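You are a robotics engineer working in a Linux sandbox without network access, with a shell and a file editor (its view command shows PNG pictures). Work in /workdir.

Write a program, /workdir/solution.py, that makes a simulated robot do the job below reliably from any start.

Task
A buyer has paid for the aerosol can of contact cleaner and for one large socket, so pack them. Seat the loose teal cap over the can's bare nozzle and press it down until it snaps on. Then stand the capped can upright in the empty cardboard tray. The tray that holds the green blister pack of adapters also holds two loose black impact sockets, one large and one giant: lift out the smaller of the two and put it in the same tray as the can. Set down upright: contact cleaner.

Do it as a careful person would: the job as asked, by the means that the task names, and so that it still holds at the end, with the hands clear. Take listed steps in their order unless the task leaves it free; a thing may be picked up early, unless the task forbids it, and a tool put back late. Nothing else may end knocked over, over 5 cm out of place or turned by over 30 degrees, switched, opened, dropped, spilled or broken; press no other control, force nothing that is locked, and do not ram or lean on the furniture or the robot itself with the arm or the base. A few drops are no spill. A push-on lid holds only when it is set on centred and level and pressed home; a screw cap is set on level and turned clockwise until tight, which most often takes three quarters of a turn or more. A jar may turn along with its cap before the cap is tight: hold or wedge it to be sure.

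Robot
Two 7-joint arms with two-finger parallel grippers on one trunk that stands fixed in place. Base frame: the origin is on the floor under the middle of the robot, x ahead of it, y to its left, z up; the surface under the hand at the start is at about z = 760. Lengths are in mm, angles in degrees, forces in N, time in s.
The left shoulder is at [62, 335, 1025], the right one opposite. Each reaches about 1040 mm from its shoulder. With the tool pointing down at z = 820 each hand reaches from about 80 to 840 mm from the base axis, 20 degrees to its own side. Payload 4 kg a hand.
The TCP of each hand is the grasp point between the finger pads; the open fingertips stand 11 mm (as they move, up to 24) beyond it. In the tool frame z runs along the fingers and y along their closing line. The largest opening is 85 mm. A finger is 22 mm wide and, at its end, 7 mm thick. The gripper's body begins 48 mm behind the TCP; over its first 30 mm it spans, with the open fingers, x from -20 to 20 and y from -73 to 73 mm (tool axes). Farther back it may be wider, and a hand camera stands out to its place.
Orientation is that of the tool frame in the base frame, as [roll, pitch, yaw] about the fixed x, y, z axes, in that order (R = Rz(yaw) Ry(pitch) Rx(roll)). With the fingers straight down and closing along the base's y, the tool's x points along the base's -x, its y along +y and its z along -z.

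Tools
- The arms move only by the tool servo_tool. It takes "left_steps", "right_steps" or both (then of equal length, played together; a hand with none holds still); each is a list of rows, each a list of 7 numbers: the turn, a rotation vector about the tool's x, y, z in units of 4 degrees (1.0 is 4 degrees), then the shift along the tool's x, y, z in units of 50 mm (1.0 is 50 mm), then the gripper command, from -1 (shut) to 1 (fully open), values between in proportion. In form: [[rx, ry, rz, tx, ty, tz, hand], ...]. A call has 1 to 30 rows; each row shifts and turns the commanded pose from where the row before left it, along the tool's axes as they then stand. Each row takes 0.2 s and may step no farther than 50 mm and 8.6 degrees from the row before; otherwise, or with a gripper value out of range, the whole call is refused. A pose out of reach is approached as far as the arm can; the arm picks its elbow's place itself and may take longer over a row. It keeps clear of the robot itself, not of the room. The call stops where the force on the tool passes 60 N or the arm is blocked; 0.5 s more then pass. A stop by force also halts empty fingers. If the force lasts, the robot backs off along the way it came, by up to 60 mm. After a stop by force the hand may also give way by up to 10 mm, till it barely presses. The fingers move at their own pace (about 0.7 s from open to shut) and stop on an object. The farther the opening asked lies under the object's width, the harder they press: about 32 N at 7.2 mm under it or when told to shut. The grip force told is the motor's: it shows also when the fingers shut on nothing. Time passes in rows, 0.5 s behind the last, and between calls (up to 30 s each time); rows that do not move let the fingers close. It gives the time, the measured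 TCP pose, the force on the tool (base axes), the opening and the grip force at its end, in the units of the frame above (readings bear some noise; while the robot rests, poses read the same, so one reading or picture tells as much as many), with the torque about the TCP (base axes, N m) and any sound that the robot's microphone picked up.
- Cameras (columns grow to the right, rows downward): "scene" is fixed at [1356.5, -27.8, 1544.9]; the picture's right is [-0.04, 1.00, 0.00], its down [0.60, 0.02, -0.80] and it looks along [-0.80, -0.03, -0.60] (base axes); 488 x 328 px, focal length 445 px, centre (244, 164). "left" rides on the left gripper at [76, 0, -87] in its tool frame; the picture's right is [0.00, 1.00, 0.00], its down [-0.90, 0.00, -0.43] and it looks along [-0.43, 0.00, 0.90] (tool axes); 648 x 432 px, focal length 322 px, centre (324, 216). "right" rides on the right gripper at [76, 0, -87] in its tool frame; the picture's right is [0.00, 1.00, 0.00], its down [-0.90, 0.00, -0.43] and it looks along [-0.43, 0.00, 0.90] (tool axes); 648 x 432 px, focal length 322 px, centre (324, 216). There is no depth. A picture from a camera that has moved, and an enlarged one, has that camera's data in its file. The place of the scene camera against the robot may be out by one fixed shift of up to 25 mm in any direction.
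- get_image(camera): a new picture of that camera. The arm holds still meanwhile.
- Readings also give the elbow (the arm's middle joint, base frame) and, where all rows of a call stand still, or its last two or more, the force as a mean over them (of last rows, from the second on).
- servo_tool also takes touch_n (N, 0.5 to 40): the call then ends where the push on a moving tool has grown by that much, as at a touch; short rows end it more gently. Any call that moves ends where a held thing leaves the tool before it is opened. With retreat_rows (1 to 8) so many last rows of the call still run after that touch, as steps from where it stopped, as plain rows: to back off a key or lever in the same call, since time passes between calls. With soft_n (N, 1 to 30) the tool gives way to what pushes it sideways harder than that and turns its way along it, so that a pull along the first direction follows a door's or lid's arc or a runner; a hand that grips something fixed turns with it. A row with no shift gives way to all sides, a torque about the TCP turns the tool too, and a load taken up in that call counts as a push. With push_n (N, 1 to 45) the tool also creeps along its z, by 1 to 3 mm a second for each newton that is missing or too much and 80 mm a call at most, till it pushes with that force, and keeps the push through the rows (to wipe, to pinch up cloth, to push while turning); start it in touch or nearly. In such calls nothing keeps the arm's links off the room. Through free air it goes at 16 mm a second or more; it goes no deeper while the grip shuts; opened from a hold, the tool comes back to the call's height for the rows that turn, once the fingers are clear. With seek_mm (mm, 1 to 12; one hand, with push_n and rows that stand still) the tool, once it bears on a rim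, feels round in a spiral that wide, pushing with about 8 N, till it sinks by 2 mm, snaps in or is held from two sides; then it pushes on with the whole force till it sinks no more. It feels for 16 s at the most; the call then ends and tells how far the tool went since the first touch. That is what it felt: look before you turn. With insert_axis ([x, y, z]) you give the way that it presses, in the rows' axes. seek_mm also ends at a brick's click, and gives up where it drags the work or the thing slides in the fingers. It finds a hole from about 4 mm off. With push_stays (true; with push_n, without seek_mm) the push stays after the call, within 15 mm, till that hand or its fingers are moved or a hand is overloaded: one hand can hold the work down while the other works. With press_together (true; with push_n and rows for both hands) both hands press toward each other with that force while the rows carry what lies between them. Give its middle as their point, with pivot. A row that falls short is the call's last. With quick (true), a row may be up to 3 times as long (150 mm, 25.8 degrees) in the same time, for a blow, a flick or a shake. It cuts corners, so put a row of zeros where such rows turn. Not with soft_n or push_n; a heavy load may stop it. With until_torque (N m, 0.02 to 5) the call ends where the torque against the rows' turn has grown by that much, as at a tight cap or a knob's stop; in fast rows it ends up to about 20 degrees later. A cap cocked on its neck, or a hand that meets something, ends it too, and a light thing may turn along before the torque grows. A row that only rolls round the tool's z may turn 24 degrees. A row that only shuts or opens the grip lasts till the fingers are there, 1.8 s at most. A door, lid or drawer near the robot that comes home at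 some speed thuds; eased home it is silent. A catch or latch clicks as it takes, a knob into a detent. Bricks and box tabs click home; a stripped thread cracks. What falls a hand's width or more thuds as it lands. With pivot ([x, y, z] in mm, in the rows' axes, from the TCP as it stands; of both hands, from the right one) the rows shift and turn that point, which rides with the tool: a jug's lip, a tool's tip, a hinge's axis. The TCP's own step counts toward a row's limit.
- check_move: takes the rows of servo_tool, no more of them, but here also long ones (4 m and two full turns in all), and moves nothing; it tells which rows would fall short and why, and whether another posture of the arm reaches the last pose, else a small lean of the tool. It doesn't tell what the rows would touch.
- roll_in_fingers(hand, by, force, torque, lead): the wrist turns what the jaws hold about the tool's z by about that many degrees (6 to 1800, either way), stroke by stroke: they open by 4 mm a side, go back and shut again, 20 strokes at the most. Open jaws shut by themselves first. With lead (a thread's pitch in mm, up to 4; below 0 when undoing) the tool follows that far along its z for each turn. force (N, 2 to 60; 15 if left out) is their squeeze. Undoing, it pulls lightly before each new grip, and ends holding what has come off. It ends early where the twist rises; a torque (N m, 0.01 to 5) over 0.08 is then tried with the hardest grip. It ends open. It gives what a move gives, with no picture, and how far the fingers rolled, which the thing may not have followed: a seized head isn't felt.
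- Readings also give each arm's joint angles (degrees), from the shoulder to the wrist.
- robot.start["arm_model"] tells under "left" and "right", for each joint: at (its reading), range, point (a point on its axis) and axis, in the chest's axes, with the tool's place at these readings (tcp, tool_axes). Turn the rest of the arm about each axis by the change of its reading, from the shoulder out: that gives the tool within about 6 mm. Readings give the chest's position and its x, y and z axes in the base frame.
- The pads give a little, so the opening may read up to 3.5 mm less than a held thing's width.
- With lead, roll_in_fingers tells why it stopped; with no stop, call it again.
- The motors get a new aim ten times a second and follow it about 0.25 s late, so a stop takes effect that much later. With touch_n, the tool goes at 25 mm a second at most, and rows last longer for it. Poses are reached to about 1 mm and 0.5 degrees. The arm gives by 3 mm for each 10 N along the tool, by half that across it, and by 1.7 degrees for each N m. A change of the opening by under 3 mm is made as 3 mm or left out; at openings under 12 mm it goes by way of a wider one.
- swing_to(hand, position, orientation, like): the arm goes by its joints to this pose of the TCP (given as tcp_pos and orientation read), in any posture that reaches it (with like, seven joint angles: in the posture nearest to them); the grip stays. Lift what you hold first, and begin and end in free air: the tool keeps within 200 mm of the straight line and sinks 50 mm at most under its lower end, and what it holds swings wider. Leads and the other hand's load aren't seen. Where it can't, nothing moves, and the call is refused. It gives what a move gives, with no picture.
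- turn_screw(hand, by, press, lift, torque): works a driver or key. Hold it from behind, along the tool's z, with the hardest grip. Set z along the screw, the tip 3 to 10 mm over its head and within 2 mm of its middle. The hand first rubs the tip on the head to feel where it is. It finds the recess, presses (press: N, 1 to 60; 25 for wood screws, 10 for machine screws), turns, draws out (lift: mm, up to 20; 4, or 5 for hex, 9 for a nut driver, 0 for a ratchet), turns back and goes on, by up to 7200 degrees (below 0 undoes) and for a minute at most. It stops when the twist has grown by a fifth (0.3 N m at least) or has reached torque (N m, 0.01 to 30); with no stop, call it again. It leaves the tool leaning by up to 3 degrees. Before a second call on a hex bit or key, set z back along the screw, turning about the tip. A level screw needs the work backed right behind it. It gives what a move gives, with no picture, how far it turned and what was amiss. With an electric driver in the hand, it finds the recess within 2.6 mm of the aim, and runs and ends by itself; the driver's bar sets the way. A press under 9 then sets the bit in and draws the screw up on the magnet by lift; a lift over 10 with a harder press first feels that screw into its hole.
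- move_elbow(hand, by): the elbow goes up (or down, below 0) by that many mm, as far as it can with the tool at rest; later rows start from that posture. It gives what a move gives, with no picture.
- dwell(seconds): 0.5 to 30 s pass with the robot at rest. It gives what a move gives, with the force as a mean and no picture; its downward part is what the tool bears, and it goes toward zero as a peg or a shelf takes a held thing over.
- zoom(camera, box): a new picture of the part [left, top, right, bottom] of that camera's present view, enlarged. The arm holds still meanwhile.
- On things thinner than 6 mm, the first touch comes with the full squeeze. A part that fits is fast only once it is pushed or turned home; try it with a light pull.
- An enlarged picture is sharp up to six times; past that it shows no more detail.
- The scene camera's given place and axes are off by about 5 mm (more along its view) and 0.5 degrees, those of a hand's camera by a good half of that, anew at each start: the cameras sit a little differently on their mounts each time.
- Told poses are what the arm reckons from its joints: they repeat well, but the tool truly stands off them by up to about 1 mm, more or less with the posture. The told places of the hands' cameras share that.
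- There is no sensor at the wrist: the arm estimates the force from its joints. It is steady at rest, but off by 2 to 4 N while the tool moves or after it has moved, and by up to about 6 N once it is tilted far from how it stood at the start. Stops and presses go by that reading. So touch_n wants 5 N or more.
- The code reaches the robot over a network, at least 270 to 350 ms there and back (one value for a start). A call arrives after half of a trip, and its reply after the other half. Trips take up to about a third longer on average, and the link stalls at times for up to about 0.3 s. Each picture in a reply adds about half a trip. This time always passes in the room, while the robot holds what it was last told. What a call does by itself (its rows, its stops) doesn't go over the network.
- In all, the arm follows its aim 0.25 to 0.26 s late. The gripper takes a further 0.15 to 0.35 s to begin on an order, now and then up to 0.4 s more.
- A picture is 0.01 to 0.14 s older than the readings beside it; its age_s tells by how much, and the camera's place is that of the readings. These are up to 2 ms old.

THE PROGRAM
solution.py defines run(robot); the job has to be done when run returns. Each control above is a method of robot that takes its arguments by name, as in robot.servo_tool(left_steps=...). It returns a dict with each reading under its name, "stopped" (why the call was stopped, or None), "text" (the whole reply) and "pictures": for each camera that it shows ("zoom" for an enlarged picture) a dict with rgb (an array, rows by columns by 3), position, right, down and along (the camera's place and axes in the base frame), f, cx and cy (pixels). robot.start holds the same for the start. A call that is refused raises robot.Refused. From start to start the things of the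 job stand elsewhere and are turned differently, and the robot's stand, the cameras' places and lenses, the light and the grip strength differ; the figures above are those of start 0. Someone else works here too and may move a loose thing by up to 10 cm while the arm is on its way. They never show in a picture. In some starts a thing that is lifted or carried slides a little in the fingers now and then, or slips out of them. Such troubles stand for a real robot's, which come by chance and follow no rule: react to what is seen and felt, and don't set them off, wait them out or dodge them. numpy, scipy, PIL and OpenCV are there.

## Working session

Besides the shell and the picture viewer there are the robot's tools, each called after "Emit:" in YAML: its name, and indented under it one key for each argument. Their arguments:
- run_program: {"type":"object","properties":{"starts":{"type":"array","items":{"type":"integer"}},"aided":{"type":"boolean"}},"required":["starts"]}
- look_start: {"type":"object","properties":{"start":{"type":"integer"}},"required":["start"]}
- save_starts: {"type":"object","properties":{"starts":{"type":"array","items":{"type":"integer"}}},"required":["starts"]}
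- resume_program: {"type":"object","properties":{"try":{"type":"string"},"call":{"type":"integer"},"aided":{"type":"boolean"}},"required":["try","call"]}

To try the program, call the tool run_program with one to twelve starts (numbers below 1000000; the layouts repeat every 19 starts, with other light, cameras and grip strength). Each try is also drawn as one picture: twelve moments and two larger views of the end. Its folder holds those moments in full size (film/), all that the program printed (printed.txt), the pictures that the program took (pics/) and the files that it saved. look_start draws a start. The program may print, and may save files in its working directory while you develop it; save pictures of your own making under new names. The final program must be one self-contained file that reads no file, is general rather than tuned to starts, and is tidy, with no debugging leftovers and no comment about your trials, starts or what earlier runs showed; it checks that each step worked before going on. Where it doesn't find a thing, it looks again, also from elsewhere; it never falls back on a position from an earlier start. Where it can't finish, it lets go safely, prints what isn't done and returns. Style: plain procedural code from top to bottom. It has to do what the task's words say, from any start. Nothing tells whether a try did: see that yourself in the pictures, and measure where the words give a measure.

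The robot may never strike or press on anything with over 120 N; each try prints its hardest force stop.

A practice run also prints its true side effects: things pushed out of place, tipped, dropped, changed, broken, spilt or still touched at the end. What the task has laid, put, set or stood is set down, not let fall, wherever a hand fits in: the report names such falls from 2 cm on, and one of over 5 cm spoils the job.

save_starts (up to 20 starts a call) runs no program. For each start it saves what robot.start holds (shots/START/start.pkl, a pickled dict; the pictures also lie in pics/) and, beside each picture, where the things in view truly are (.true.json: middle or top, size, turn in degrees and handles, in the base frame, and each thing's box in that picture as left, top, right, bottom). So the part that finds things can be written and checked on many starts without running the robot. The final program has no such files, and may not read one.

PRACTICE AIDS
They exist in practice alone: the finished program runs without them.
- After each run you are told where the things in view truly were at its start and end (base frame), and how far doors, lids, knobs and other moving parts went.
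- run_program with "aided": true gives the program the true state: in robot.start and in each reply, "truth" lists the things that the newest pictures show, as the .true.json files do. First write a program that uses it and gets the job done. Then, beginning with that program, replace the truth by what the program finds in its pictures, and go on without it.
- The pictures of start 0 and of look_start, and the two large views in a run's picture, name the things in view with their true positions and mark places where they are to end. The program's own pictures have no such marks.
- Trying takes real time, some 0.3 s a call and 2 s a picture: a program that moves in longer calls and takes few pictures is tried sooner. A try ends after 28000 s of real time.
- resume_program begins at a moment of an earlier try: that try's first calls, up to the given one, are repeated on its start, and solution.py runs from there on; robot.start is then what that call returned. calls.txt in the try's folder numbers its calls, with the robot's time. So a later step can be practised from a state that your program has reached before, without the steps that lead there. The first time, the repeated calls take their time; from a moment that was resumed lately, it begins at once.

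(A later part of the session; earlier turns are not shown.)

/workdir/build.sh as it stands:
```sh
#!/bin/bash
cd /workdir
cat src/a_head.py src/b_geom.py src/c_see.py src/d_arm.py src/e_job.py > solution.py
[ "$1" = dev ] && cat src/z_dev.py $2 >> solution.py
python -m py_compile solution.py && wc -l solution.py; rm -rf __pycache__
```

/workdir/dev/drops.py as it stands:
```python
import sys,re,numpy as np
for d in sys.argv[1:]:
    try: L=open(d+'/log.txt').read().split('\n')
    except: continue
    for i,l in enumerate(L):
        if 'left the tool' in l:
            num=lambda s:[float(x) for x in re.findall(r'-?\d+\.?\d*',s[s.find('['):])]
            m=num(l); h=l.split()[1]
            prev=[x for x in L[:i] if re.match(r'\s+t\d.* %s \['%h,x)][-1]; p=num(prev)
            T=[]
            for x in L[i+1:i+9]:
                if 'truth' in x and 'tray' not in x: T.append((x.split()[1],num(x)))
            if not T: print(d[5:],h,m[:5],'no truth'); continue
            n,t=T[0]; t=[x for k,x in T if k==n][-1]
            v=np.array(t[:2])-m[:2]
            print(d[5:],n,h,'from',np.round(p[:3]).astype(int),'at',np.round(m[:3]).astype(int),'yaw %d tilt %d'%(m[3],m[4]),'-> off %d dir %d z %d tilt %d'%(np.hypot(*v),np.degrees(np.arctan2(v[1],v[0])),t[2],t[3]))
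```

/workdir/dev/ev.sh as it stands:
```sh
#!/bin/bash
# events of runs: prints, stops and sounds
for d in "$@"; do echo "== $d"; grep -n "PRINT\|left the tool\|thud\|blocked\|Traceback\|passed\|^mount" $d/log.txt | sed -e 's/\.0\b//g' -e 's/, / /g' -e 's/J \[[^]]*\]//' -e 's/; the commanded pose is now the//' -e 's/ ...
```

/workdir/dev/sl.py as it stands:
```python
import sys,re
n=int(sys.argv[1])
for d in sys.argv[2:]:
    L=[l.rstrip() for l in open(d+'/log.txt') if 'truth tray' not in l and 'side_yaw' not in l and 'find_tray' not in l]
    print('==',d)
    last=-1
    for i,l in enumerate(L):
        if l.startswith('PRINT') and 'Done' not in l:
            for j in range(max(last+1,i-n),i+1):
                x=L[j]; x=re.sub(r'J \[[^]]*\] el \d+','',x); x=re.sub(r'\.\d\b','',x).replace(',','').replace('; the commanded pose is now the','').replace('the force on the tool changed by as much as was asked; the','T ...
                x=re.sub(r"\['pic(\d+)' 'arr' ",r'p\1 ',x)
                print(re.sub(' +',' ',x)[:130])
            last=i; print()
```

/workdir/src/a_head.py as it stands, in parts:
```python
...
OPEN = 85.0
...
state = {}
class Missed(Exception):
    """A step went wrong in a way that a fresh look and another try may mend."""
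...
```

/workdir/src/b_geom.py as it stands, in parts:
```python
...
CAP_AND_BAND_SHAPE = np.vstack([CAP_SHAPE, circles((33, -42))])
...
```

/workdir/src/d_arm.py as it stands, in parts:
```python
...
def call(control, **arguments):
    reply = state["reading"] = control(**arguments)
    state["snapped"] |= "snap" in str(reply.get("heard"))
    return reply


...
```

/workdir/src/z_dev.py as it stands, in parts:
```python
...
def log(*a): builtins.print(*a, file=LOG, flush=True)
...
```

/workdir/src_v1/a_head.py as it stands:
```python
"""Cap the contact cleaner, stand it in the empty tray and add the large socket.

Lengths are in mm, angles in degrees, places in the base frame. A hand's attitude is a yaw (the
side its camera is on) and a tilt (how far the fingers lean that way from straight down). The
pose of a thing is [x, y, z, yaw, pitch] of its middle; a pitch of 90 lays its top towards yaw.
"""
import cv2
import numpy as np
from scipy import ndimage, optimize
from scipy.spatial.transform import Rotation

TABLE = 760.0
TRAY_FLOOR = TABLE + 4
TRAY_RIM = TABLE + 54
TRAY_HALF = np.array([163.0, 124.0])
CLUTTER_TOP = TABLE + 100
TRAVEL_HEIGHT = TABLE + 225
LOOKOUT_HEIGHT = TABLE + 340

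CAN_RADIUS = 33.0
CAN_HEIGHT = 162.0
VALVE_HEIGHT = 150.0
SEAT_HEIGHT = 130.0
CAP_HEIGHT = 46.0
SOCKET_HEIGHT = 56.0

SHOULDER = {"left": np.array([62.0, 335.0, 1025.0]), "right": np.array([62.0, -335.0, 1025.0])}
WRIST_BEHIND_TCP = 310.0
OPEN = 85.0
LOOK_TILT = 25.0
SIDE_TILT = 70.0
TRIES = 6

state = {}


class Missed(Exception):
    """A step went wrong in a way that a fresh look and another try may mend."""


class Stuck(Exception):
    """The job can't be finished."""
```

Emit:
run_program:
  starts: [19,21,23,25,29,31,32,34]
  aided: true

```text
start 19: the program ran to its end; ended at 231 s after 136 calls; force stops 0; side effects: none; picture: runs/021_start19/film.png
truly, at the start (base frame, mm): contact cleaner can middle [451.0, -196.0, 841.0], turned 96.0 degrees; sold tray top [800.0, -310.0, 764.0], turned -90.0 degrees; large impact socket middle [637.0, 275.0, 792.0], turned -52.0 degrees; socket middle [468.0, 111.0, 794.0], turned -21.0 degrees; impact socket middle [480.0, 36.0, 794.0], turned -34.0 degrees; socket middle [537.0, 130.0, 796.0], turned -86.0 degrees; sliding t-bar middle [604.0, 184.0, 838.0], turned 175.0 degrees; impact socket middle [570.0, 55.0, 796.0], turned -4.0 degrees; sliding head middle [617.0, 183.0, 838.0], slid to 0.0 (shut -171.0, open 197.0); impact socket middle [597.0, 116.0, 795.0], turned -17.0 degrees; lid middle [510.0, -300.0, 783.0], turned -90.0 degrees; heavy socket tray middle [601.0, 68.0, 790.0], turned -90.0 degrees; drive adapter middle [687.0, 151.0, 827.0], turned -6.0 degrees; impact socket middle [648.0, 136.0, 790.0], turned -59.0 degrees; impact socket middle [663.0, 24.0, 794.0], turned -57.0 degrees; impact socket middle [687.0, 86.0, 794.0], turned -26.0 degrees
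truly, at the end (base frame, mm): contact cleaner can middle [855.0, -307.0, 844.0], turned 29.0 degrees; sold tray top [800.0, -310.0, 764.0], turned -90.0 degrees; large impact socket middle [721.0, -269.0, 792.0], turned -111.0 degrees; lid middle [855.0, -307.0, 916.0], turned -126.0 degrees; sold tray middle [800.0, -310.0, 787.0], turned -90.0 degrees; sliding head middle [617.0, 183.0, 838.0], slid to 0.0 (shut -171.0, open 197.0); sliding t-bar middle [604.0, 184.0, 838.0], turned 175.0 degrees; drive adapter middle [687.0, 151.0, 827.0], turned -6.0 degrees; impact socket middle [597.0, 116.0, 795.0], turned -17.0 degrees; impact socket middle [570.0, 55.0, 796.0], turned -4.0 degrees; socket middle [537.0, 130.0, 796.0], turned -86.0 degrees; deep socket middle [929.0, -127.0, 791.0], turned 7.0 degrees; impact socket middle [648.0, 136.0, 790.0], turned -59.0 degrees; socket middle [874.0, -112.0, 780.0], turned 3.0 degrees; impact socket middle [687.0, 86.0, 794.0], turned -26.0 degrees; impact socket middle [663.0, 24.0, 794.0], turned -57.0 degrees
truly, parts that move: sliding head slides from -171 (shut) to 197 (open) mm: 0 at the start, 0 to 0 on the way, 0 at the end
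Trying again: the held thing slipped out
Done: the capped can and the large socket stand in the tray.

start 21: the program ran to its end; ended at 241 s after 143 calls; force stops 0; side effects: none; picture: runs/021_start21/film.png
truly, at the start (base frame, mm): contact cleaner can middle [499.0, -78.0, 841.0], turned 40.0 degrees; sold tray top [800.0, -260.0, 764.0], turned -90.0 degrees; large impact socket middle [637.0, 325.0, 792.0], turned -52.0 degrees; impact socket middle [480.0, 86.0, 794.0], turned -34.0 degrees; socket middle [468.0, 161.0, 794.0], turned -21.0 degrees; lid middle [510.0, -250.0, 783.0], turned -90.0 degrees; socket middle [537.0, 180.0, 796.0], turned -86.0 degrees; impact socket middle [570.0, 105.0, 796.0], turned -4.0 degrees; sliding t-bar middle [604.0, 234.0, 838.0], turned 175.0 degrees; sliding head middle [617.0, 233.0, 838.0], slid to 0.0 (shut -171.0, open 197.0); impact socket middle [597.0, 166.0, 795.0], turned -17.0 degrees; heavy socket tray middle [601.0, 118.0, 790.0], turned -90.0 degrees; drive adapter middle [687.0, 201.0, 827.0], turned -6.0 degrees; impact socket middle [648.0, 186.0, 790.0], turned -59.0 degrees; impact socket middle [663.0, 74.0, 794.0], turned -57.0 degrees; impact socket middle [687.0, 136.0, 794.0], turned -26.0 degrees
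truly, at the end (base frame, mm): contact cleaner can middle [852.0, -261.0, 844.0], turned -25.0 degrees; sold tray top [800.0, -260.0, 764.0], turned -90.0 degrees; large impact socket middle [719.0, -219.0, 792.0], turned 87.0 degrees; lid middle [852.0, -261.0, 916.0], turned -135.0 degrees; sold tray middle [800.0, -260.0, 787.0], turned -90.0 degrees; sliding head middle [617.0, 233.0, 838.0], slid to 0.0 (shut -171.0, open 197.0); sliding t-bar middle [604.0, 234.0, 838.0], turned 175.0 degrees; drive adapter middle [687.0, 201.0, 827.0], turned -6.0 degrees; impact socket middle [570.0, 105.0, 796.0], turned -4.0 degrees; impact socket middle [597.0, 166.0, 795.0], turned -17.0 degrees; impact socket middle [663.0, 74.0, 794.0], turned -57.0 degrees; socket middle [537.0, 180.0, 796.0], turned -86.0 degrees; impact socket middle [687.0, 136.0, 794.0], turned -26.0 degrees; deep socket middle [929.0, -77.0, 791.0], turned 7.0 degrees; impact socket middle [648.0, 186.0, 790.0], turned -59.0 degrees; socket middle [874.0, -62.0, 780.0], turned 3.0 degrees
truly, parts that move: sliding head slides from -171 (shut) to 197 (open) mm: 0 at the start, 0 to 0 on the way, 0 at the end
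Trying again: the held thing slipped out
Done: the capped can and the large socket stand in the tray.

start 23: the program ran to its end; ended at 224 s after 135 calls; force stops 0; side effects: none; picture: runs/021_start23/film.png
truly, at the start (base frame, mm): contact cleaner can middle [524.0, -252.0, 841.0], turned -136.0 degrees; sold tray top [850.0, -360.0, 764.0], turned -90.0 degrees; large impact socket middle [687.0, 225.0, 792.0], turned -52.0 degrees; socket middle [518.0, 61.0, 794.0], turned -21.0 degrees; impact socket middle [530.0, -14.0, 794.0], turned -34.0 degrees; socket middle [587.0, 80.0, 796.0], turned -86.0 degrees; lid middle [560.0, -350.0, 783.0], turned -90.0 degrees; sliding t-bar middle [654.0, 134.0, 838.0], turned 175.0 degrees; sliding head middle [667.0, 133.0, 838.0], slid to 0.0 (shut -171.0, open 197.0); impact socket middle [620.0, 5.0, 796.0], turned -4.0 degrees; impact socket middle [647.0, 66.0, 795.0], turned -17.0 degrees; heavy socket tray middle [651.0, 19.0, 790.0], turned -90.0 degrees; drive adapter middle [737.0, 101.0, 827.0], turned -6.0 degrees; giant impact socket middle [611.0, 264.0, 806.0], turned -122.0 degrees; impact socket middle [698.0, 86.0, 790.0], turned -59.0 degrees; impact socket middle [713.0, -26.0, 794.0], turned -57.0 degrees
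truly, at the end (base frame, mm): contact cleaner can middle [905.0, -360.0, 844.0], turned 168.0 degrees; sold tray top [850.0, -360.0, 764.0], turned -90.0 degrees; large impact socket middle [769.0, -402.0, 792.0], turned -120.0 degrees; lid middle [905.0, -360.0, 916.0], turned -111.0 degrees; sold tray middle [850.0, -360.0, 787.0], turned -90.0 degrees; sliding t-bar middle [654.0, 134.0, 838.0], turned 175.0 degrees; sliding head middle [667.0, 133.0, 838.0], slid to 0.0 (shut -171.0, open 197.0); drive adapter middle [737.0, 101.0, 827.0], turned -6.0 degrees; socket middle [587.0, 80.0, 796.0], turned -86.0 degrees; impact socket middle [647.0, 66.0, 795.0], turned -17.0 degrees; socket middle [518.0, 61.0, 794.0], turned -21.0 degrees; impact socket middle [620.0, 5.0, 796.0], turned -4.0 degrees; deep socket middle [979.0, -177.0, 791.0], turned 7.0 degrees; socket middle [924.0, -162.0, 780.0], turned 3.0 degrees; impact socket middle [698.0, 86.0, 790.0], turned -59.0 degrees; ratchet handle middle [845.0, -575.0, 777.0], turned 0.0 degrees
truly, parts that move: sliding head slides from -171 (shut) to 197 (open) mm: 0 at the start, 0 to 0 on the way, 0 at the end
Trying again: the fingers came down on something
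Done: the capped can and the large socket stand in the tray.

start 25: the program ran to its end; ended at 204 s after 123 calls; force stops 0; side effects: none; picture: runs/021_start25/film.png
truly, at the start (base frame, mm): contact cleaner can middle [653.0, -411.0, 841.0], turned 176.0 degrees; sold tray top [877.0, -383.0, 764.0], turned -87.0 degrees; large impact socket middle [637.0, 225.0, 792.0], turned -52.0 degrees; lid middle [510.0, -350.0, 783.0], turned -90.0 degrees; impact socket middle [480.0, -14.0, 794.0], turned -34.0 degrees; socket middle [468.0, 61.0, 794.0], turned -21.0 degrees; impact socket middle [570.0, 5.0, 796.0], turned -4.0 degrees; socket middle [537.0, 80.0, 796.0], turned -86.0 degrees; sliding t-bar middle [604.0, 134.0, 838.0], turned 175.0 degrees; sliding head middle [617.0, 133.0, 838.0], slid to 0.0 (shut -171.0, open 197.0); impact socket middle [597.0, 66.0, 795.0], turned -17.0 degrees; heavy socket tray middle [601.0, 18.0, 790.0], turned -90.0 degrees; impact socket middle [663.0, -26.0, 794.0], turned -57.0 degrees; drive adapter middle [687.0, 101.0, 827.0], turned -6.0 degrees; impact socket middle [648.0, 86.0, 790.0], turned -59.0 degrees; impact socket middle [687.0, 36.0, 794.0], turned -26.0 degrees
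truly, at the end (base frame, mm): contact cleaner can middle [930.0, -382.0, 844.0], turned 165.0 degrees; sold tray top [877.0, -383.0, 764.0], turned -87.0 degrees; large impact socket middle [795.0, -428.0, 792.0], turned -97.0 degrees; lid middle [930.0, -382.0, 916.0], turned -103.0 degrees; sold tray middle [877.0, -383.0, 787.0], turned -87.0 degrees; sliding head middle [617.0, 133.0, 838.0], slid to 0.0 (shut -171.0, open 197.0); sliding t-bar middle [604.0, 134.0, 838.0], turned 175.0 degrees; drive adapter middle [687.0, 101.0, 827.0], turned -6.0 degrees; impact socket middle [597.0, 66.0, 795.0], turned -17.0 degrees; socket middle [537.0, 80.0, 796.0], turned -86.0 degrees; impact socket middle [648.0, 86.0, 790.0], turned -59.0 degrees; deep socket middle [929.0, -177.0, 791.0], turned 7.0 degrees; impact socket middle [570.0, 5.0, 796.0], turned -4.0 degrees; drive adapter middle [726.0, 113.0, 810.0], turned -77.0 degrees; impact socket middle [687.0, 36.0, 794.0], turned -26.0 degrees; socket middle [874.0, -162.0, 780.0], turned 3.0 degrees
truly, parts that move: sliding head slides from -171 (shut) to 197 (open) mm: 0 at the start, 0 to 0 on the way, 0 at the end; pliers handle turns from 0 (shut) to 32 (open) degrees: 0.8 at the start, 0.8 to 0.8 on the way, 0.8 at the end
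Done: the capped can and the large socket stand in the tray.

start 29: the program ran to its end; ended at 206 s after 119 calls; force stops 0; side effects: none; picture: runs/021_start29/film.png
truly, at the start (base frame, mm): contact cleaner can middle [701.0, -176.0, 841.0], turned -89.0 degrees; sold tray top [750.0, -360.0, 764.0], turned -90.0 degrees; large impact socket middle [587.0, 225.0, 792.0], turned -52.0 degrees; sliding t-bar middle [554.0, 134.0, 838.0], turned 175.0 degrees; sliding head middle [567.0, 133.0, 838.0], slid to 0.0 (shut -171.0, open 197.0); drive adapter middle [637.0, 101.0, 827.0], turned -6.0 degrees; impact socket middle [547.0, 66.0, 795.0], turned -17.0 degrees; socket middle [487.0, 80.0, 796.0], turned -86.0 degrees; impact socket middle [520.0, 5.0, 796.0], turned -4.0 degrees; impact socket middle [598.0, 86.0, 790.0], turned -59.0 degrees; impact socket middle [637.0, 36.0, 794.0], turned -26.0 degrees; impact socket middle [613.0, -26.0, 794.0], turned -57.0 degrees; socket middle [418.0, 61.0, 794.0], turned -21.0 degrees; heavy socket tray middle [551.0, 18.0, 790.0], turned -90.0 degrees; drive adapter middle [676.0, 113.0, 810.0], turned -77.0 degrees; impact socket middle [430.0, -14.0, 794.0], turned -34.0 degrees
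truly, at the end (base frame, mm): contact cleaner can middle [806.0, -356.0, 844.0], turned -120.0 degrees; sold tray top [750.0, -360.0, 764.0], turned -90.0 degrees; large impact socket middle [673.0, -398.0, 792.0], turned -116.0 degrees; lid middle [806.0, -356.0, 916.0], turned -106.0 degrees; sold tray middle [750.0, -360.0, 787.0], turned -90.0 degrees; sliding head middle [567.0, 133.0, 838.0], slid to 0.0 (shut -171.0, open 197.0); sliding t-bar middle [554.0, 134.0, 838.0], turned 175.0 degrees; drive adapter middle [637.0, 101.0, 827.0], turned -6.0 degrees; drive adapter middle [676.0, 113.0, 810.0], turned -77.0 degrees; impact socket middle [547.0, 66.0, 795.0], turned -17.0 degrees; impact socket middle [598.0, 86.0, 790.0], turned -59.0 degrees; deep socket middle [879.0, -177.0, 791.0], turned 7.0 degrees; impact socket middle [637.0, 36.0, 794.0], turned -26.0 degrees; socket middle [824.0, -162.0, 780.0], turned 3.0 degrees; impact socket middle [679.0, 74.0, 789.0], turned -77.0 degrees; socket middle [487.0, 80.0, 796.0], turned -86.0 degrees
truly, parts that move: sliding head slides from -171 (shut) to 197 (open) mm: 0 at the start, 0 to 0 on the way, 0 at the end
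Done: the capped can and the large socket stand in the tray.

start 31: the program ran to its end; ended at 218 s after 124 calls; force stops 0; side effects: none; picture: runs/021_start31/film.png
truly, at the start (base frame, mm): contact cleaner can middle [658.0, -130.0, 841.0], turned 12.0 degrees; sold tray top [800.0, -310.0, 764.0], turned -90.0 degrees; large impact socket middle [637.0, 275.0, 792.0], turned -52.0 degrees; socket middle [468.0, 111.0, 794.0], turned -21.0 degrees; impact socket middle [480.0, 36.0, 794.0], turned -34.0 degrees; socket middle [537.0, 130.0, 796.0], turned -86.0 degrees; impact socket middle [570.0, 55.0, 796.0], turned -4.0 degrees; sliding t-bar middle [604.0, 184.0, 838.0], turned 175.0 degrees; lid middle [510.0, -300.0, 783.0], turned -90.0 degrees; sliding head middle [617.0, 183.0, 838.0], slid to 0.0 (shut -171.0, open 197.0); impact socket middle [597.0, 116.0, 795.0], turned -17.0 degrees; heavy socket tray middle [601.0, 68.0, 790.0], turned -90.0 degrees; drive adapter middle [687.0, 151.0, 827.0], turned -6.0 degrees; impact socket middle [648.0, 136.0, 790.0], turned -59.0 degrees; impact socket middle [663.0, 24.0, 794.0], turned -57.0 degrees
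truly, at the end (base frame, mm): contact cleaner can middle [863.0, -310.0, 844.0], turned -26.0 degrees; sold tray top [800.0, -310.0, 764.0], turned -90.0 degrees; large impact socket middle [722.0, -270.0, 792.0], turned 89.0 degrees; lid middle [863.0, -310.0, 916.0], turned -117.0 degrees; sold tray middle [800.0, -310.0, 787.0], turned -90.0 degrees; sliding head middle [617.0, 183.0, 838.0], slid to 0.0 (shut -171.0, open 197.0); sliding t-bar middle [604.0, 184.0, 838.0], turned 175.0 degrees; drive adapter middle [687.0, 151.0, 827.0], turned -6.0 degrees; impact socket middle [597.0, 116.0, 795.0], turned -17.0 degrees; impact socket middle [570.0, 55.0, 796.0], turned -4.0 degrees; socket middle [537.0, 130.0, 796.0], turned -86.0 degrees; deep socket middle [929.0, -127.0, 791.0], turned 7.0 degrees; impact socket middle [648.0, 136.0, 790.0], turned -59.0 degrees; impact socket middle [687.0, 86.0, 794.0], turned -26.0 degrees; socket middle [874.0, -112.0, 780.0], turned 3.0 degrees; impact socket middle [663.0, 24.0, 794.0], turned -57.0 degrees
truly, parts that move: sliding head slides from -171 (shut) to 197 (open) mm: 0 at the start, 0 to 0 on the way, 0 at the end
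Done: the capped can and the large socket stand in the tray.

start 32: the program ran to its end; ended at 209 s after 119 calls; force stops 0; side effects: none; picture: runs/021_start32/film.png
truly, at the start (base frame, mm): contact cleaner can middle [410.0, -85.0, 841.0], turned -79.0 degrees; sold tray top [750.0, -260.0, 764.0], turned -90.0 degrees; large impact socket middle [587.0, 325.0, 792.0], turned -52.0 degrees; lid middle [460.0, -250.0, 783.0], turned -90.0 degrees; sliding t-bar middle [554.0, 234.0, 838.0], turned 175.0 degrees; sliding head middle [567.0, 233.0, 838.0], slid to 0.0 (shut -171.0, open 197.0); socket middle [418.0, 161.0, 794.0], turned -21.0 degrees; socket middle [487.0, 180.0, 796.0], turned -86.0 degrees; impact socket middle [430.0, 86.0, 794.0], turned -34.0 degrees; impact socket middle [520.0, 105.0, 796.0], turned -4.0 degrees; impact socket middle [547.0, 166.0, 795.0], turned -17.0 degrees; drive adapter middle [637.0, 201.0, 827.0], turned -6.0 degrees; heavy socket tray middle [551.0, 118.0, 790.0], turned -90.0 degrees; impact socket middle [598.0, 186.0, 790.0], turned -59.0 degrees; impact socket middle [613.0, 74.0, 794.0], turned -57.0 degrees; impact socket middle [637.0, 136.0, 794.0], turned -26.0 degrees
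truly, at the end (base frame, mm): contact cleaner can middle [812.0, -269.0, 844.0], turned -151.0 degrees; sold tray top [750.0, -260.0, 764.0], turned -90.0 degrees; large impact socket middle [673.0, -223.0, 792.0], turned 85.0 degrees; lid middle [812.0, -269.0, 916.0], turned -138.0 degrees; sold tray middle [750.0, -260.0, 787.0], turned -90.0 degrees; drive adapter middle [637.0, 201.0, 827.0], turned -6.0 degrees; sliding head middle [567.0, 233.0, 838.0], slid to 0.0 (shut -171.0, open 197.0); sliding t-bar middle [554.0, 234.0, 838.0], turned 175.0 degrees; impact socket middle [613.0, 74.0, 794.0], turned -57.0 degrees; impact socket middle [637.0, 136.0, 794.0], turned -26.0 degrees; impact socket middle [520.0, 105.0, 796.0], turned -4.0 degrees; impact socket middle [547.0, 166.0, 795.0], turned -17.0 degrees; deep socket middle [879.0, -77.0, 791.0], turned 7.0 degrees; impact socket middle [598.0, 186.0, 790.0], turned -59.0 degrees; drive adapter middle [676.0, 213.0, 810.0], turned -77.0 degrees; impact socket middle [699.0, 63.0, 794.0], turned -71.0 degrees
truly, parts that move: sliding head slides from -171 (shut) to 197 (open) mm: 0 at the start, 0 to 0 on the way, 0 at the end
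Done: the capped can and the large socket stand in the tray.

start 34: the program ran to its end; ended at 213 s after 121 calls; force stops 0; side effects: none; picture: runs/021_start34/film.png
truly, at the start (base frame, mm): contact cleaner can middle [436.0, -146.0, 841.0], turned 27.0 degrees; sold tray top [750.0, -310.0, 764.0], turned -90.0 degrees; large impact socket middle [587.0, 275.0, 792.0], turned -52.0 degrees; lid middle [460.0, -300.0, 783.0], turned -90.0 degrees; impact socket middle [430.0, 36.0, 794.0], turned -34.0 degrees; impact socket middle [520.0, 55.0, 796.0], turned -4.0 degrees; sliding t-bar middle [554.0, 184.0, 838.0], turned 175.0 degrees; sliding head middle [567.0, 183.0, 838.0], slid to 0.0 (shut -171.0, open 197.0); socket middle [418.0, 111.0, 794.0], turned -21.0 degrees; socket middle [487.0, 130.0, 796.0], turned -86.0 degrees; impact socket middle [547.0, 116.0, 795.0], turned -17.0 degrees; drive adapter middle [637.0, 151.0, 827.0], turned -6.0 degrees; impact socket middle [613.0, 24.0, 794.0], turned -57.0 degrees; heavy socket tray middle [551.0, 68.0, 790.0], turned -90.0 degrees; impact socket middle [598.0, 136.0, 790.0], turned -59.0 degrees; impact socket middle [637.0, 86.0, 794.0], turned -26.0 degrees
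truly, at the end (base frame, mm): contact cleaner can middle [813.0, -308.0, 844.0], turned -43.0 degrees; sold tray top [750.0, -310.0, 764.0], turned -90.0 degrees; large impact socket middle [675.0, -269.0, 792.0], turned 86.0 degrees; lid middle [813.0, -308.0, 916.0], turned -144.0 degrees; sold tray middle [750.0, -310.0, 787.0], turned -90.0 degrees; sliding head middle [567.0, 183.0, 838.0], slid to 0.0 (shut -171.0, open 197.0); sliding t-bar middle [554.0, 184.0, 838.0], turned 175.0 degrees; drive adapter middle [637.0, 151.0, 827.0], turned -6.0 degrees; impact socket middle [637.0, 86.0, 794.0], turned -26.0 degrees; impact socket middle [547.0, 116.0, 795.0], turned -17.0 degrees; drive adapter middle [676.0, 163.0, 810.0], turned -77.0 degrees; impact socket middle [598.0, 136.0, 790.0], turned -59.0 degrees; deep socket middle [879.0, -127.0, 791.0], turned 7.0 degrees; impact socket middle [613.0, 24.0, 794.0], turned -57.0 degrees; impact socket middle [520.0, 55.0, 796.0], turned -4.0 degrees; socket middle [824.0, -112.0, 780.0], turned 3.0 degrees
truly, parts that move: sliding head slides from -171 (shut) to 197 (open) mm: 0 at the start, 0 to 0 on the way, 0 at the end
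Done: the capped can and the large socket stand in the tray.
```

```bash
cd /workdir && dev/ev.sh runs/021*; python dev/sl.py 9 runs/021_start19 runs/021_start21 runs/021_start23; python dev/drops.py runs/021*
```

```text
== runs/021_start19
123: t148.8 l [638.4 273.2 914.1] [107.8 10] F [2.1 -1.2 -1] gap 48.4 0 el 1307 the held thing left the tool 
125:PRINT Trying again: the held thing slipped out
191:PRINT Done: the capped can and the large socket stand in the tray.
192:mount {'left': array([ 1.6938092 -1.5706344]) 'right': array([-0.25846383 0.63054548])} clock 229.7
== runs/021_start21
156: t188.4 r [596.8 -73.6 874.6] [76.9 0.1] F [1 3 -2.2] gap 48.3 0 el 1312 the held thing left the tool 
158:PRINT Trying again: the held thing slipped out
200:PRINT Done: the capped can and the large socket stand in the tray.
201:mount {'left': array([-1.03925011 0.86242144]) 'right': array([1.51950397 1.77401332])} clock 240.1
== runs/021_start23
149:PRINT Trying again: the fingers came down on something
191:PRINT Done: the capped can and the large socket stand in the tray.
192:mount {'left': array([-0.14763584 0.96151999]) 'right': array([ 0.29383629 -3.02696405])} clock 222.8
== runs/021_start25
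173:PRINT Done: the capped can and the large socket stand in the tray.
174:mount {'left': array([ 0.47542732 -0.08403116]) 'right': array([-0.69316573 -0.6155882 ])} clock 202.3
== runs/021_start29
168:PRINT Done: the capped can and the large socket stand in the tray.
169:mount {'left': array([ 0.79684819 -0.80192839]) 'right': array([-1.36935416 -0.19916515])} clock 204.5
== runs/021_start31
181:PRINT Done: the capped can and the large socket stand in the tray.
182:mount {'left': array([ 3.90714288 -0.46005787]) 'right': array([1.40102261 1.51895477])} clock 216.4
== runs/021_start32
167:PRINT Done: the capped can and the large socket stand in the tray.
168:mount {'left': array([0.08785416 3.4948094 ]) 'right': array([ 1.53597358 -0.2000591 ])} clock 208.2
== runs/021_start34
176:PRINT Done: the capped can and the large socket stand in the tray.
177:mount {'left': array([ 1.85821864 -1.00815764]) 'right': array([0.93105836 3.52317109])} clock 212.1
== runs/021_start19
 roomiest_yaw ['left' 'socket' 'pic35' [637 274 792 37 0] [637 274 807] 10 None] -> 107 0.0s
 t135 l [605 277 984] [-6 25] F [-0 -0 1] gap 74 0 
 t139 l [637 273 985] [108 10] F [0 -0 0] gap 74 0 
 t141 l [637 273 877] [107 9] F [1 -1 1] gap 74 0 
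 find_socket ['pic36' [637 274 792 37 0] 110 'card'] -> [636 275 792 38 0] 0.1s
 t145 l [637 273 806] [107 9] F [-0 1 1] gap 74 0 
 t147 l [637 273 806] [107 9] F [-0 1 1] gap 59 25 
 t148 l [638 273 914] [107 10] F [2 -1 -1] gap 48 0 the held thing left the tool
 truth sock [640. 275. 792.] tilt 0 yaw -53
PRINT Trying again: the held thing slipped out

== runs/021_start21
 t176 r [569 -86 985] [26 25] F [1 1 -4] gap 74 0 
 t178 r [598 -74 985] [76 -0] F [0 1 -3] gap 74 0 
 t180 r [596 -73 872] [76 -0] F [-0 0 -2] gap 74 0 
 find_socket ['pic41' [597 -73 788 67 0] 110 'bench'] -> [597 -73 788 68 0] 0.1s
 t184 r [596 -73 802] [76 -0] F [0 1 -1] gap 74 0 
 t185 r [597 -73 803] [76 -0] F [1 1 -0] gap 59 21 
 place_for_socket [[797 -259 787 0 0] [852 -262 917 0 0] 43 0] -> [717 -219 807] 0.0s
 t188 r [596 -73 874] [76 0] F [1 3 -2] gap 48 0 the held thing left the tool
 truth sock [645. -53. 788.] tilt 0 yaw 159
PRINT Trying again: the held thing slipped out

== runs/021_start23
 least_tilt ['right' [769 -360 807]] -> 10 0.0s
 least_tilt ['right' [595 -169 788 52 0] 30] -> 0 0.0s
 roomiest_yaw ['right' 'socket' 'pic37' [595 -169 788 52 0] [595 -169 803] 10 [905 -358 917 0 0]] -> 62 0.0s
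 t171 r [565 -178 985] [17 24] F [-1 2 0] gap 74 0 
 t173 r [595 -169 984] [63 10] F [0 1 -0] gap 74 0 
 t175 r [595 -168 872] [63 9] F [1 -1 -0] gap 74 0 
 find_socket ['pic39' [595 -169 788 52 0] 110 'bench'] -> [596 -169 788 52 0] 0.2s
 t179 r [600 -171 826] [62 10] F [-0 -0 2] gap 74 1 : TOUCH
 truth sock [ 652. -153. 788.] tilt 0 yaw -37
PRINT Trying again: the fingers came down on something

021_start19 sock l from [637 274 807] at [638 273 914] yaw 107 tilt 10 -> off 2 dir 48 z 792 tilt 0
021_start21 sock r from [597 -74 803] at [597 -74 875] yaw 76 tilt 0 -> off 52 dir 23 z 788 tilt 0
```

```bash
cd /workdir && python dev/drops.py runs/0*; grep -l "can slid" runs/*/log.txt; ls runs | wc -l; grep -h "PRINT Try" runs/01[5-9]*/log.txt runs/02*/log.txt | sort | uniq -c | sort -rn
```

```text
runs/010_start1/log.txt
runs/010_start13/log.txt
runs/010_start6/log.txt
runs/015_start4/log.txt
runs/019_start22/log.txt
runs/019_start28/log.txt
60
     31 PRINT Trying again: the can isn't where it was seen
     20 PRINT Trying again: the thing isn't where it was seen
     14 PRINT Trying again: the fingers came down on something
      9 PRINT Trying again: the held thing slipped out
      6 PRINT Trying again: forced fall of cap
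      5 PRINT Trying again: the right hand can't reach its aim
      4 PRINT Trying again: forced fall of socket
      3 PRINT Trying again: the socket isn't where it was seen
      3 PRINT Trying again: the can slid in the fingers
      2 PRINT Trying again: the large socket isn't to be seen
      2 PRINT Trying again: the cap isn't to be seen
      1 PRINT Trying again: the fingers didn't get hold of the socketTraceback (most recent call last):
  File "/workdir/dev/drops.py", line 9, in <module>
    prev=[x for x in L[:i] if re.match(r'\s+t\d.* %s \['%h,x)][-1]; p=num(prev)
         ~~~~~~~~~~~~~~~~~~~~~~~~~~~~~~~~~~~~~~~~~~~~~~~~~~~~~^^^^
IndexError: list index out of range
```

```bash
cd /workdir && for d in runs/0*; do python dev/drops.py $d 2>/dev/null; done; grep -c "the can isn't where" runs/01[5-9]*/log.txt | grep -v ":0"
```

```text
009_start1 sock l from [587 276 809] at [586 274 902] yaw 108 tilt 9 -> off 4 dir -15 z 792 tilt 0
009_start1 sock l from [589 273 940] at [ 476 -170  938] yaw -38 tilt 10 -> off 85 dir 99 z 790 tilt 92
010_start1 sock l from [587 275 809] at [585 275 896] yaw -61 tilt 10 -> off 0 dir -90 z 792 tilt 0
010_start1 sock r from [ 467 -216  798] at [ 467 -216  887] yaw 16 tilt 25 -> off 164 dir -80 z 790 tilt 92
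010_start13 sock l from [589 325 939] at [ 480 -162  940] yaw -35 tilt 10 -> off 10 dir -64 z 790 tilt 92
010_start18 sock r from [ 539 -187  885] at [ 615 -243  885] yaw 81 tilt 24 -> off 29 dir 140 z 788 tilt 0
010_start18 r [590.0, -223.7, 887.6, 12.1, 25.2] no truth
010_start18 sock r from [ 590 -224  886] at [ 686 -296  886] yaw 4 tilt 24 -> off 41 dir 163 z 788 tilt 0
011_start13 can r from [ 484 -171  860] at [ 544 -200  860] yaw -1 tilt 0 -> off 288 dir -11 z 844 tilt 0
015_start13 sock l from [588 326 925] at [ 486 -132  926] yaw -26 tilt 10 -> off 111 dir -170 z 788 tilt 180
015_start13 sock r from [ 475 -260  869] at [ 482 -361  869] yaw 0 tilt 0 -> off 74 dir -80 z 788 tilt 180
015_start13 sock r from [ 521 -546  803] at [ 521 -545  875] yaw -23 tilt 0 -> off 1 dir 135 z 788 tilt 0
015_start15 sock l from [586 274 924] at [ 472 -221  928] yaw -53 tilt 10 -> off 3017 dir -133 z 30 tilt 92
019_start28 l [635.8, 325.9, 940.6, 113.2, 10.1] no truth
019_start28 sock r from [ 528 -371  807] at [ 529 -372  877] yaw -3 tilt 0 -> off 57 dir 65 z 788 tilt 0
019_start28 sock r from [ 553 -320  807] at [ 553 -321  876] yaw 1 tilt 0 -> off 6 dir -178 z 788 tilt 0
021_start19 sock l from [637 274 807] at [638 273 914] yaw 107 tilt 10 -> off 2 dir 48 z 792 tilt 0
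021_start21 sock r from [597 -74 803] at [597 -74 875] yaw 76 tilt 0 -> off 52 dir 23 z 788 tilt 0
runs/016_start22/log.txt:16
runs/019_start30/log.txt:15
```

```bash
cd /workdir && cat > dev/f2.py <<'EOF'

# forced topple of the can and of the socket in its own tray
_F = {'n': 0}
_cih = cap_in_hand
def cap_in_hand(pic, shape, offset):
    rng = _F.setdefault('rng', np.random.default_rng(int(abs(state['robot'].start['left_tcp_pos'][0]) * 10) + 1))
    if shape is CAP_AND_BAND_SHAPE:
        _F['n'] += 1
        k = _F.setdefault('k', int(rng.integers(2, 5)))
        if _F['n'] == k:
            g = state['grip']['right'] / 42.5 - 1
            s = float(rng.choice([-1, 1]))
            rows = [[0, 0, 1.8 * s, 0, 0, 0, g]] * 4 + [[0, 0, 0, 0, 0, 0, 1.0]] * 5
            call(state['robot'].servo_tool, right_steps=rows)
            call(state['robot'].servo_tool, right_steps=[[0, 0, 0, 0, 0, -0.6, 1.0]] * 2 + [[0, 0, -1.8 * s, 0, 0, 0, 1.0]] * 4)
            log('FORCED can', k); state['home']['right'] = None; state['grip']['right'] = OPEN
            raise Missed('forced fall of can')
    return _cih(pic, shape, offset)
_ch = check_held
def check_held(hand):
    if hand == 'left' and 'sock' not in _F:
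        _F['sock'] = 1
        g = state['grip']['left'] / 42.5 - 1
        call(state['robot'].servo_tool, left_steps=[[0, 2, 0, 0, 0, 0, g]] * 6 + [[0, 0, 0, 0, 0, 0, 1.0]] * 5 + [[0, -2, 0, 0, 0, 0, 1.0]] * 6)
        log('FORCED sock'); state['home']['left'] = None; state['grip']['left'] = OPEN
        raise Missed('forced fall of socket')
    return _ch(hand)
EOF
./build.sh dev dev/f2.py
```

```text
1279 solution.py
```

Emit:
run_program:
  starts: [35,36,37,38]
  aided: true

```text
start 35: the program ran to its end; ended at 485 s after 257 calls; force stops 0; side effects: none; picture: runs/022_start35/film.png
truly, at the start (base frame, mm): contact cleaner can middle [559.0, -142.0, 841.0], turned -89.0 degrees; sold tray top [800.0, -260.0, 764.0], turned -90.0 degrees; large impact socket middle [637.0, 325.0, 792.0], turned -52.0 degrees; impact socket middle [480.0, 86.0, 794.0], turned -34.0 degrees; socket middle [468.0, 161.0, 794.0], turned -21.0 degrees; impact socket middle [570.0, 105.0, 796.0], turned -4.0 degrees; lid middle [510.0, -250.0, 783.0], turned -90.0 degrees; socket middle [537.0, 180.0, 796.0], turned -86.0 degrees; sliding t-bar middle [604.0, 234.0, 838.0], turned 175.0 degrees; sliding head middle [617.0, 233.0, 838.0], slid to 0.0 (shut -171.0, open 197.0); impact socket middle [597.0, 166.0, 795.0], turned -17.0 degrees; impact socket middle [663.0, 74.0, 794.0], turned -57.0 degrees; heavy socket tray middle [601.0, 119.0, 790.0], turned -90.0 degrees; drive adapter middle [687.0, 201.0, 827.0], turned -6.0 degrees; impact socket middle [648.0, 186.0, 790.0], turned -59.0 degrees; impact socket middle [687.0, 136.0, 794.0], turned -26.0 degrees
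truly, at the end (base frame, mm): contact cleaner can middle [858.0, -262.0, 844.0], turned -160.0 degrees; large impact socket middle [545.0, -567.0, 788.0], turned -45.0 degrees; sliding t-bar middle [604.0, 234.0, 838.0], turned 175.0 degrees; sliding head middle [617.0, 233.0, 838.0], slid to 0.0 (shut -171.0, open 197.0); drive adapter middle [687.0, 201.0, 827.0], turned -6.0 degrees; socket middle [537.0, 180.0, 796.0], turned -86.0 degrees; impact socket middle [570.0, 105.0, 796.0], turned -4.0 degrees; impact socket middle [597.0, 166.0, 795.0], turned -17.0 degrees; socket middle [468.0, 161.0, 794.0], turned -21.0 degrees; impact socket middle [480.0, 86.0, 794.0], turned -34.0 degrees; impact socket middle [648.0, 186.0, 790.0], turned -59.0 degrees; impact socket middle [663.0, 74.0, 794.0], turned -57.0 degrees; impact socket middle [687.0, 136.0, 794.0], turned -26.0 degrees; heavy socket tray middle [601.0, 119.0, 790.0], turned -90.0 degrees; drive adapter middle [726.0, 213.0, 810.0], turned -77.0 degrees; extension bar middle [644.0, 222.0, 774.0], turned 178.0 degrees
truly, parts that move: sliding head slides from -171 (shut) to 197 (open) mm: 0 at the start, 0 to 0 on the way, 0 at the end; pliers handle turns from 0 (shut) to 32 (open) degrees: 0.8 at the start, 0.8 to 13 on the way, 13 at the end
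Trying again: forced fall of can
Trying again: forced fall of socket
Trying again: the large socket isn't to be seen
Trying again: the thing isn't where it was seen
Trying again: the large socket isn't to be seen
Stopped: the large socket isn't to be seen. Not done: put the socket in the tray; check the tray.

start 36: the program ran to its end; ended at 490 s after 286 calls; force stops 0; side effects: socket large tipped; socket large was dropped, not set down; large impact socket was let fall 13 cm into its place; picture: runs/022_start36/film.png
truly, at the start (base frame, mm): contact cleaner can middle [485.0, -230.0, 841.0], turned -159.0 degrees; sold tray top [800.0, -360.0, 764.0], turned -90.0 degrees; large impact socket middle [637.0, 225.0, 792.0], turned -52.0 degrees; impact socket middle [480.0, -14.0, 794.0], turned -34.0 degrees; socket middle [468.0, 61.0, 794.0], turned -21.0 degrees; lid middle [510.0, -350.0, 783.0], turned -90.0 degrees; socket middle [537.0, 80.0, 796.0], turned -86.0 degrees; impact socket middle [570.0, 5.0, 796.0], turned -4.0 degrees; sliding t-bar middle [604.0, 134.0, 838.0], turned 175.0 degrees; impact socket middle [597.0, 66.0, 795.0], turned -17.0 degrees; sliding head middle [617.0, 133.0, 838.0], slid to 0.0 (shut -171.0, open 197.0); heavy socket tray middle [601.0, 19.0, 790.0], turned -90.0 degrees; impact socket middle [663.0, -26.0, 794.0], turned -57.0 degrees; impact socket middle [648.0, 86.0, 790.0], turned -59.0 degrees; drive adapter middle [687.0, 101.0, 827.0], turned -6.0 degrees; impact socket middle [687.0, 36.0, 794.0], turned -26.0 degrees
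truly, at the end (base frame, mm): contact cleaner can middle [861.0, -366.0, 844.0], turned 142.0 degrees; sold tray top [800.0, -360.0, 764.0], turned -90.0 degrees; large impact socket middle [650.0, 231.0, 793.0], turned -25.0 degrees; sliding head middle [617.0, 133.0, 838.0], slid to -0.0 (shut -171.0, open 197.0); sliding t-bar middle [604.0, 134.0, 838.0], turned 174.0 degrees; drive adapter middle [687.0, 99.0, 826.0], turned -7.0 degrees; giant impact socket middle [561.0, 264.0, 806.0], turned -122.0 degrees; impact socket tray middle [619.0, 298.0, 804.0], turned -90.0 degrees; adapter set pack middle [623.0, 357.0, 845.0], turned -104.0 degrees; drive adapter middle [726.0, 112.0, 810.0], turned -77.0 degrees; extension bar middle [644.0, 121.0, 774.0], turned 179.0 degrees; impact socket middle [648.0, 86.0, 790.0], turned -59.0 degrees; impact socket middle [597.0, 66.0, 795.0], turned -17.0 degrees; flat screwdriver middle [897.0, 182.0, 841.0], turned 3.0 degrees; flat screwdriver middle [834.0, 364.0, 842.0], turned 79.0 degrees; socket middle [537.0, 80.0, 796.0], turned -86.0 degrees
truly, parts that move: sliding head slides from -171 (shut) to 197 (open) mm: 0 at the start, 0 to 0 on the way, -0 at the end
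Trying again: forced fall of can
Trying again: the held thing slipped out
Trying again: forced fall of socket
Trying again: the fingers came down on something
Trying again: the fingers came down on something
Trying again: the socket was hemmed in
Trying again: the fingers came down on something
Trying again: the fingers came down on something
Trying again: the socket was hemmed in
Trying again: the fingers came down on something
Trying again: the fingers came down on something
Trying again: the socket was hemmed in
Trying again: the fingers came down on something
Trying again: the fingers came down on something
Trying again: the socket was hemmed in
Trying again: the fingers came down on something
Trying again: the fingers came down on something
Stopped: it didn't work in 16 tries. Not done: put the socket in the tray; check the tray.

start 37: the program ran to its end; ended at 717 s after 407 calls; force stops 0; side effects: socket large tipped; picture: runs/022_start37/film.png
truly, at the start (base frame, mm): contact cleaner can middle [616.0, -212.0, 841.0], turned 135.0 degrees; sold tray top [850.0, -360.0, 764.0], turned -90.0 degrees; large impact socket middle [687.0, 225.0, 792.0], turned -52.0 degrees; sliding t-bar middle [654.0, 134.0, 838.0], turned 175.0 degrees; sliding head middle [667.0, 133.0, 838.0], slid to 0.0 (shut -171.0, open 197.0); socket middle [518.0, 61.0, 794.0], turned -21.0 degrees; socket middle [587.0, 80.0, 796.0], turned -86.0 degrees; lid middle [560.0, -350.0, 783.0], turned -90.0 degrees; impact socket middle [530.0, -14.0, 794.0], turned -34.0 degrees; impact socket middle [620.0, 5.0, 796.0], turned -4.0 degrees; impact socket middle [647.0, 66.0, 795.0], turned -17.0 degrees; drive adapter middle [737.0, 101.0, 827.0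], turned -6.0 degrees; heavy socket tray middle [651.0, 18.0, 790.0], turned -90.0 degrees; impact socket middle [698.0, 86.0, 790.0], turned -59.0 degrees; impact socket middle [713.0, -26.0, 794.0], turned -57.0 degrees; impact socket middle [737.0, 36.0, 794.0], turned -26.0 degrees
truly, at the end (base frame, mm): contact cleaner can middle [901.0, -366.0, 844.0], turned 81.0 degrees; sold tray top [850.0, -360.0, 764.0], turned -90.0 degrees; large impact socket middle [586.0, -344.0, 789.0], turned 0.0 degrees; sliding t-bar middle [654.0, 133.0, 838.0], turned 174.0 degrees; sliding head middle [667.0, 133.0, 838.0], slid to 0.0 (shut -171.0, open 197.0); drive adapter middle [737.0, 100.0, 827.0], turned -6.0 degrees; lid middle [901.0, -366.0, 916.0], turned -125.0 degrees; socket middle [587.0, 80.0, 796.0], turned -86.0 degrees; impact socket middle [647.0, 66.0, 795.0], turned -17.0 degrees; socket middle [518.0, 61.0, 794.0], turned -21.0 degrees; impact socket middle [620.0, 5.0, 796.0], turned -4.0 degrees; sold tray middle [850.0, -360.0, 787.0], turned -90.0 degrees; impact socket middle [698.0, 86.0, 790.0], turned -59.0 degrees; impact socket middle [530.0, -14.0, 794.0], turned -34.0 degrees; giant impact socket middle [611.0, 264.0, 806.0], turned -122.0 degrees; impact socket middle [737.0, 36.0, 794.0], turned -26.0 degrees
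truly, parts that move: sliding head slides from -171 (shut) to 197 (open) mm: 0 at the start, 0 to 0 on the way, 0 at the end
Trying again: forced fall of can
Trying again: forced fall of socket
Trying again: the held thing slipped out
Trying again: the held thing slipped out
Trying again: the held thing slipped out
Stopped: it didn't work in 16 tries. Not done: put the socket in the tray; check the tray.

start 38: the program ran to its end; ended at 146 s after 88 calls; force stops 0; side effects: lubricant can tipped; lubricant can on the floor; lubricant can/cap on the floor; picture: runs/022_start38/film.png
truly, at the start (base frame, mm): contact cleaner can middle [451.0, -196.0, 841.0], turned 96.0 degrees; sold tray top [800.0, -310.0, 764.0], turned -90.0 degrees; large impact socket middle [637.0, 275.0, 792.0], turned -52.0 degrees; lid middle [510.0, -300.0, 783.0], turned -90.0 degrees; socket middle [468.0, 111.0, 794.0], turned -21.0 degrees; impact socket middle [480.0, 36.0, 794.0], turned -34.0 degrees; socket middle [537.0, 130.0, 796.0], turned -86.0 degrees; sliding t-bar middle [604.0, 184.0, 838.0], turned 175.0 degrees; impact socket middle [570.0, 55.0, 796.0], turned -4.0 degrees; sliding head middle [617.0, 183.0, 838.0], slid to 0.0 (shut -171.0, open 197.0); impact socket middle [597.0, 116.0, 795.0], turned -17.0 degrees; heavy socket tray middle [601.0, 68.0, 790.0], turned -90.0 degrees; drive adapter middle [687.0, 151.0, 827.0], turned -6.0 degrees; impact socket middle [648.0, 136.0, 790.0], turned -59.0 degrees; impact socket middle [663.0, 24.0, 794.0], turned -57.0 degrees; impact socket middle [687.0, 86.0, 794.0], turned -26.0 degrees
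truly, at the end (base frame, mm): sold tray top [800.0, -310.0, 764.0], turned -90.0 degrees; large impact socket middle [637.0, 275.0, 792.0], turned -52.0 degrees; sliding head middle [617.0, 183.0, 838.0], slid to 0.0 (shut -171.0, open 197.0); sliding t-bar middle [604.0, 184.0, 838.0], turned 175.0 degrees; drive adapter middle [687.0, 151.0, 827.0], turned -6.0 degrees; impact socket middle [597.0, 116.0, 795.0], turned -17.0 degrees; impact socket middle [570.0, 55.0, 796.0], turned -4.0 degrees; socket middle [537.0, 130.0, 796.0], turned -86.0 degrees; impact socket middle [648.0, 136.0, 790.0], turned -59.0 degrees; impact socket middle [687.0, 86.0, 794.0], turned -26.0 degrees; impact socket middle [663.0, 24.0, 794.0], turned -57.0 degrees; drive adapter middle [726.0, 163.0, 810.0], turned -77.0 degrees; heavy socket tray middle [601.0, 68.0, 790.0], turned -90.0 degrees; socket middle [468.0, 111.0, 794.0], turned -21.0 degrees; impact socket middle [480.0, 36.0, 794.0], turned -34.0 degrees; impact socket middle [729.0, 124.0, 789.0], turned -77.0 degrees
truly, parts that move: sliding head slides from -171 (shut) to 197 (open) mm: 0 at the start, 0 to 0 on the way, 0 at the end
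Trying again: forced fall of can
Trying again: the capped can isn't to be seen
Trying again: the capped can isn't to be seen
Stopped: the capped can isn't to be seen. Not done: stand the can in the tray; put the socket in the tray; check the tray.
```

```bash
cd /workdir && cat dev/lg.sh; grep -n "FORCED\|tip_over\|PRINT" runs/022_start35/log.txt | cut -c1-160; grep -n "truth can\|truth sock" runs/022_start35/log.txt | cut -c1-100
```

```text
#!/bin/bash
# compact log view: lg.sh run from to
grep -v "truth tray" runs/$1/log.txt | sed -e 's/\.0\b//g' -e 's/, / /g' -e 's/the force on the tool changed by as much as was asked.*the/TOUCH/' -e 's/; the commanded pose is now the//' | sed -n "${2:-1},${3:-9999}p" | cut -c1-190
74:FORCED can 3
75:PRINT Trying again: forced fall of can
161:FORCED sock
162:PRINT Trying again: forced fall of socket
246:   tip_over ['socket', [545.6, -510.2, 790.0, 89.3, 90.0], 269.3, 28.0] -> None 0.0s
302:PRINT Trying again: the large socket isn't to be seen
322:PRINT Trying again: the thing isn't where it was seen
378:PRINT Trying again: the large socket isn't to be seen
432:PRINT Stopped: the large socket isn't to be seen. Not done: put the socket in the tray; check the tray.
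1:        truth can [ 559. -142.  841.] tilt 0 yaw -89.0
3:        truth sock [637. 325. 792.] tilt 0 yaw -52.0
39:        truth can [ 559. -142.  841.] tilt 1 yaw -89.0
42:        truth can [ 558. -142.  841.] tilt 0 yaw -89.0
61:        truth can [ 559. -142.  910.] tilt 0 yaw -89.0
66:        truth can [ 601. -159.  909.] tilt 0 yaw -96.0
69:        truth can [ 581. -141.  846.] tilt 14 yaw -110.0
72:        truth can [ 568. -121.  841.] tilt 0 yaw -108.0
93:        truth can [ 568. -121.  909.] tilt 0 yaw -107.0
98:        truth can [ 609. -141.  909.] tilt 0 yaw -114.0
103:        truth can [ 650. -161.  910.] tilt 0 yaw -122.0
108:        truth can [ 691. -182.  910.] tilt 0 yaw -129.0
113:        truth can [ 731. -202.  910.] tilt 0 yaw -137.0
118:        truth can [ 855. -264.  868.] tilt 0 yaw -160.0
121:        truth can [ 857. -262.  870.] tilt 0 yaw -160.0
125:        truth can [ 856. -262.  861.] tilt 0 yaw -160.0
128:        truth can [ 857. -262.  844.] tilt 0 yaw -160.0
158:        truth sock [637. 325. 922.] tilt 0 yaw -52.0
160:        truth sock [632. 335. 928.] tilt 45 yaw -46.0
164:        truth sock [655. 354. 793.] tilt 92 yaw -68.0
182:        truth sock [655. 353. 793.] tilt 91 yaw -68.0
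184:        truth sock [655. 352. 924.] tilt 91 yaw -69.0
186:        truth sock [599. -73. 877.] tilt 91 yaw 143.0
188:        truth sock [599. -74. 821.] tilt 91 yaw 143.0
190:        truth sock [599. -74. 790.] tilt 91 yaw 143.0
192:        truth sock [601. -76. 790.] tilt 92 yaw 144.0
214:        truth sock [602. -76. 810.] tilt 92 yaw 144.0
216:        truth sock [ 550. -510.  810.] tilt 93 yaw 1.0
219:        truth sock [ 550. -510.  790.] tilt 92 yaw 1.0
221:        truth sock [ 545. -510.  790.] tilt 92 yaw 1.0
240:        truth sock [ 546. -510.  789.] tilt 90 yaw 0.0
242:        truth sock [ 544. -567.  788.] tilt 0 yaw -45.0
```

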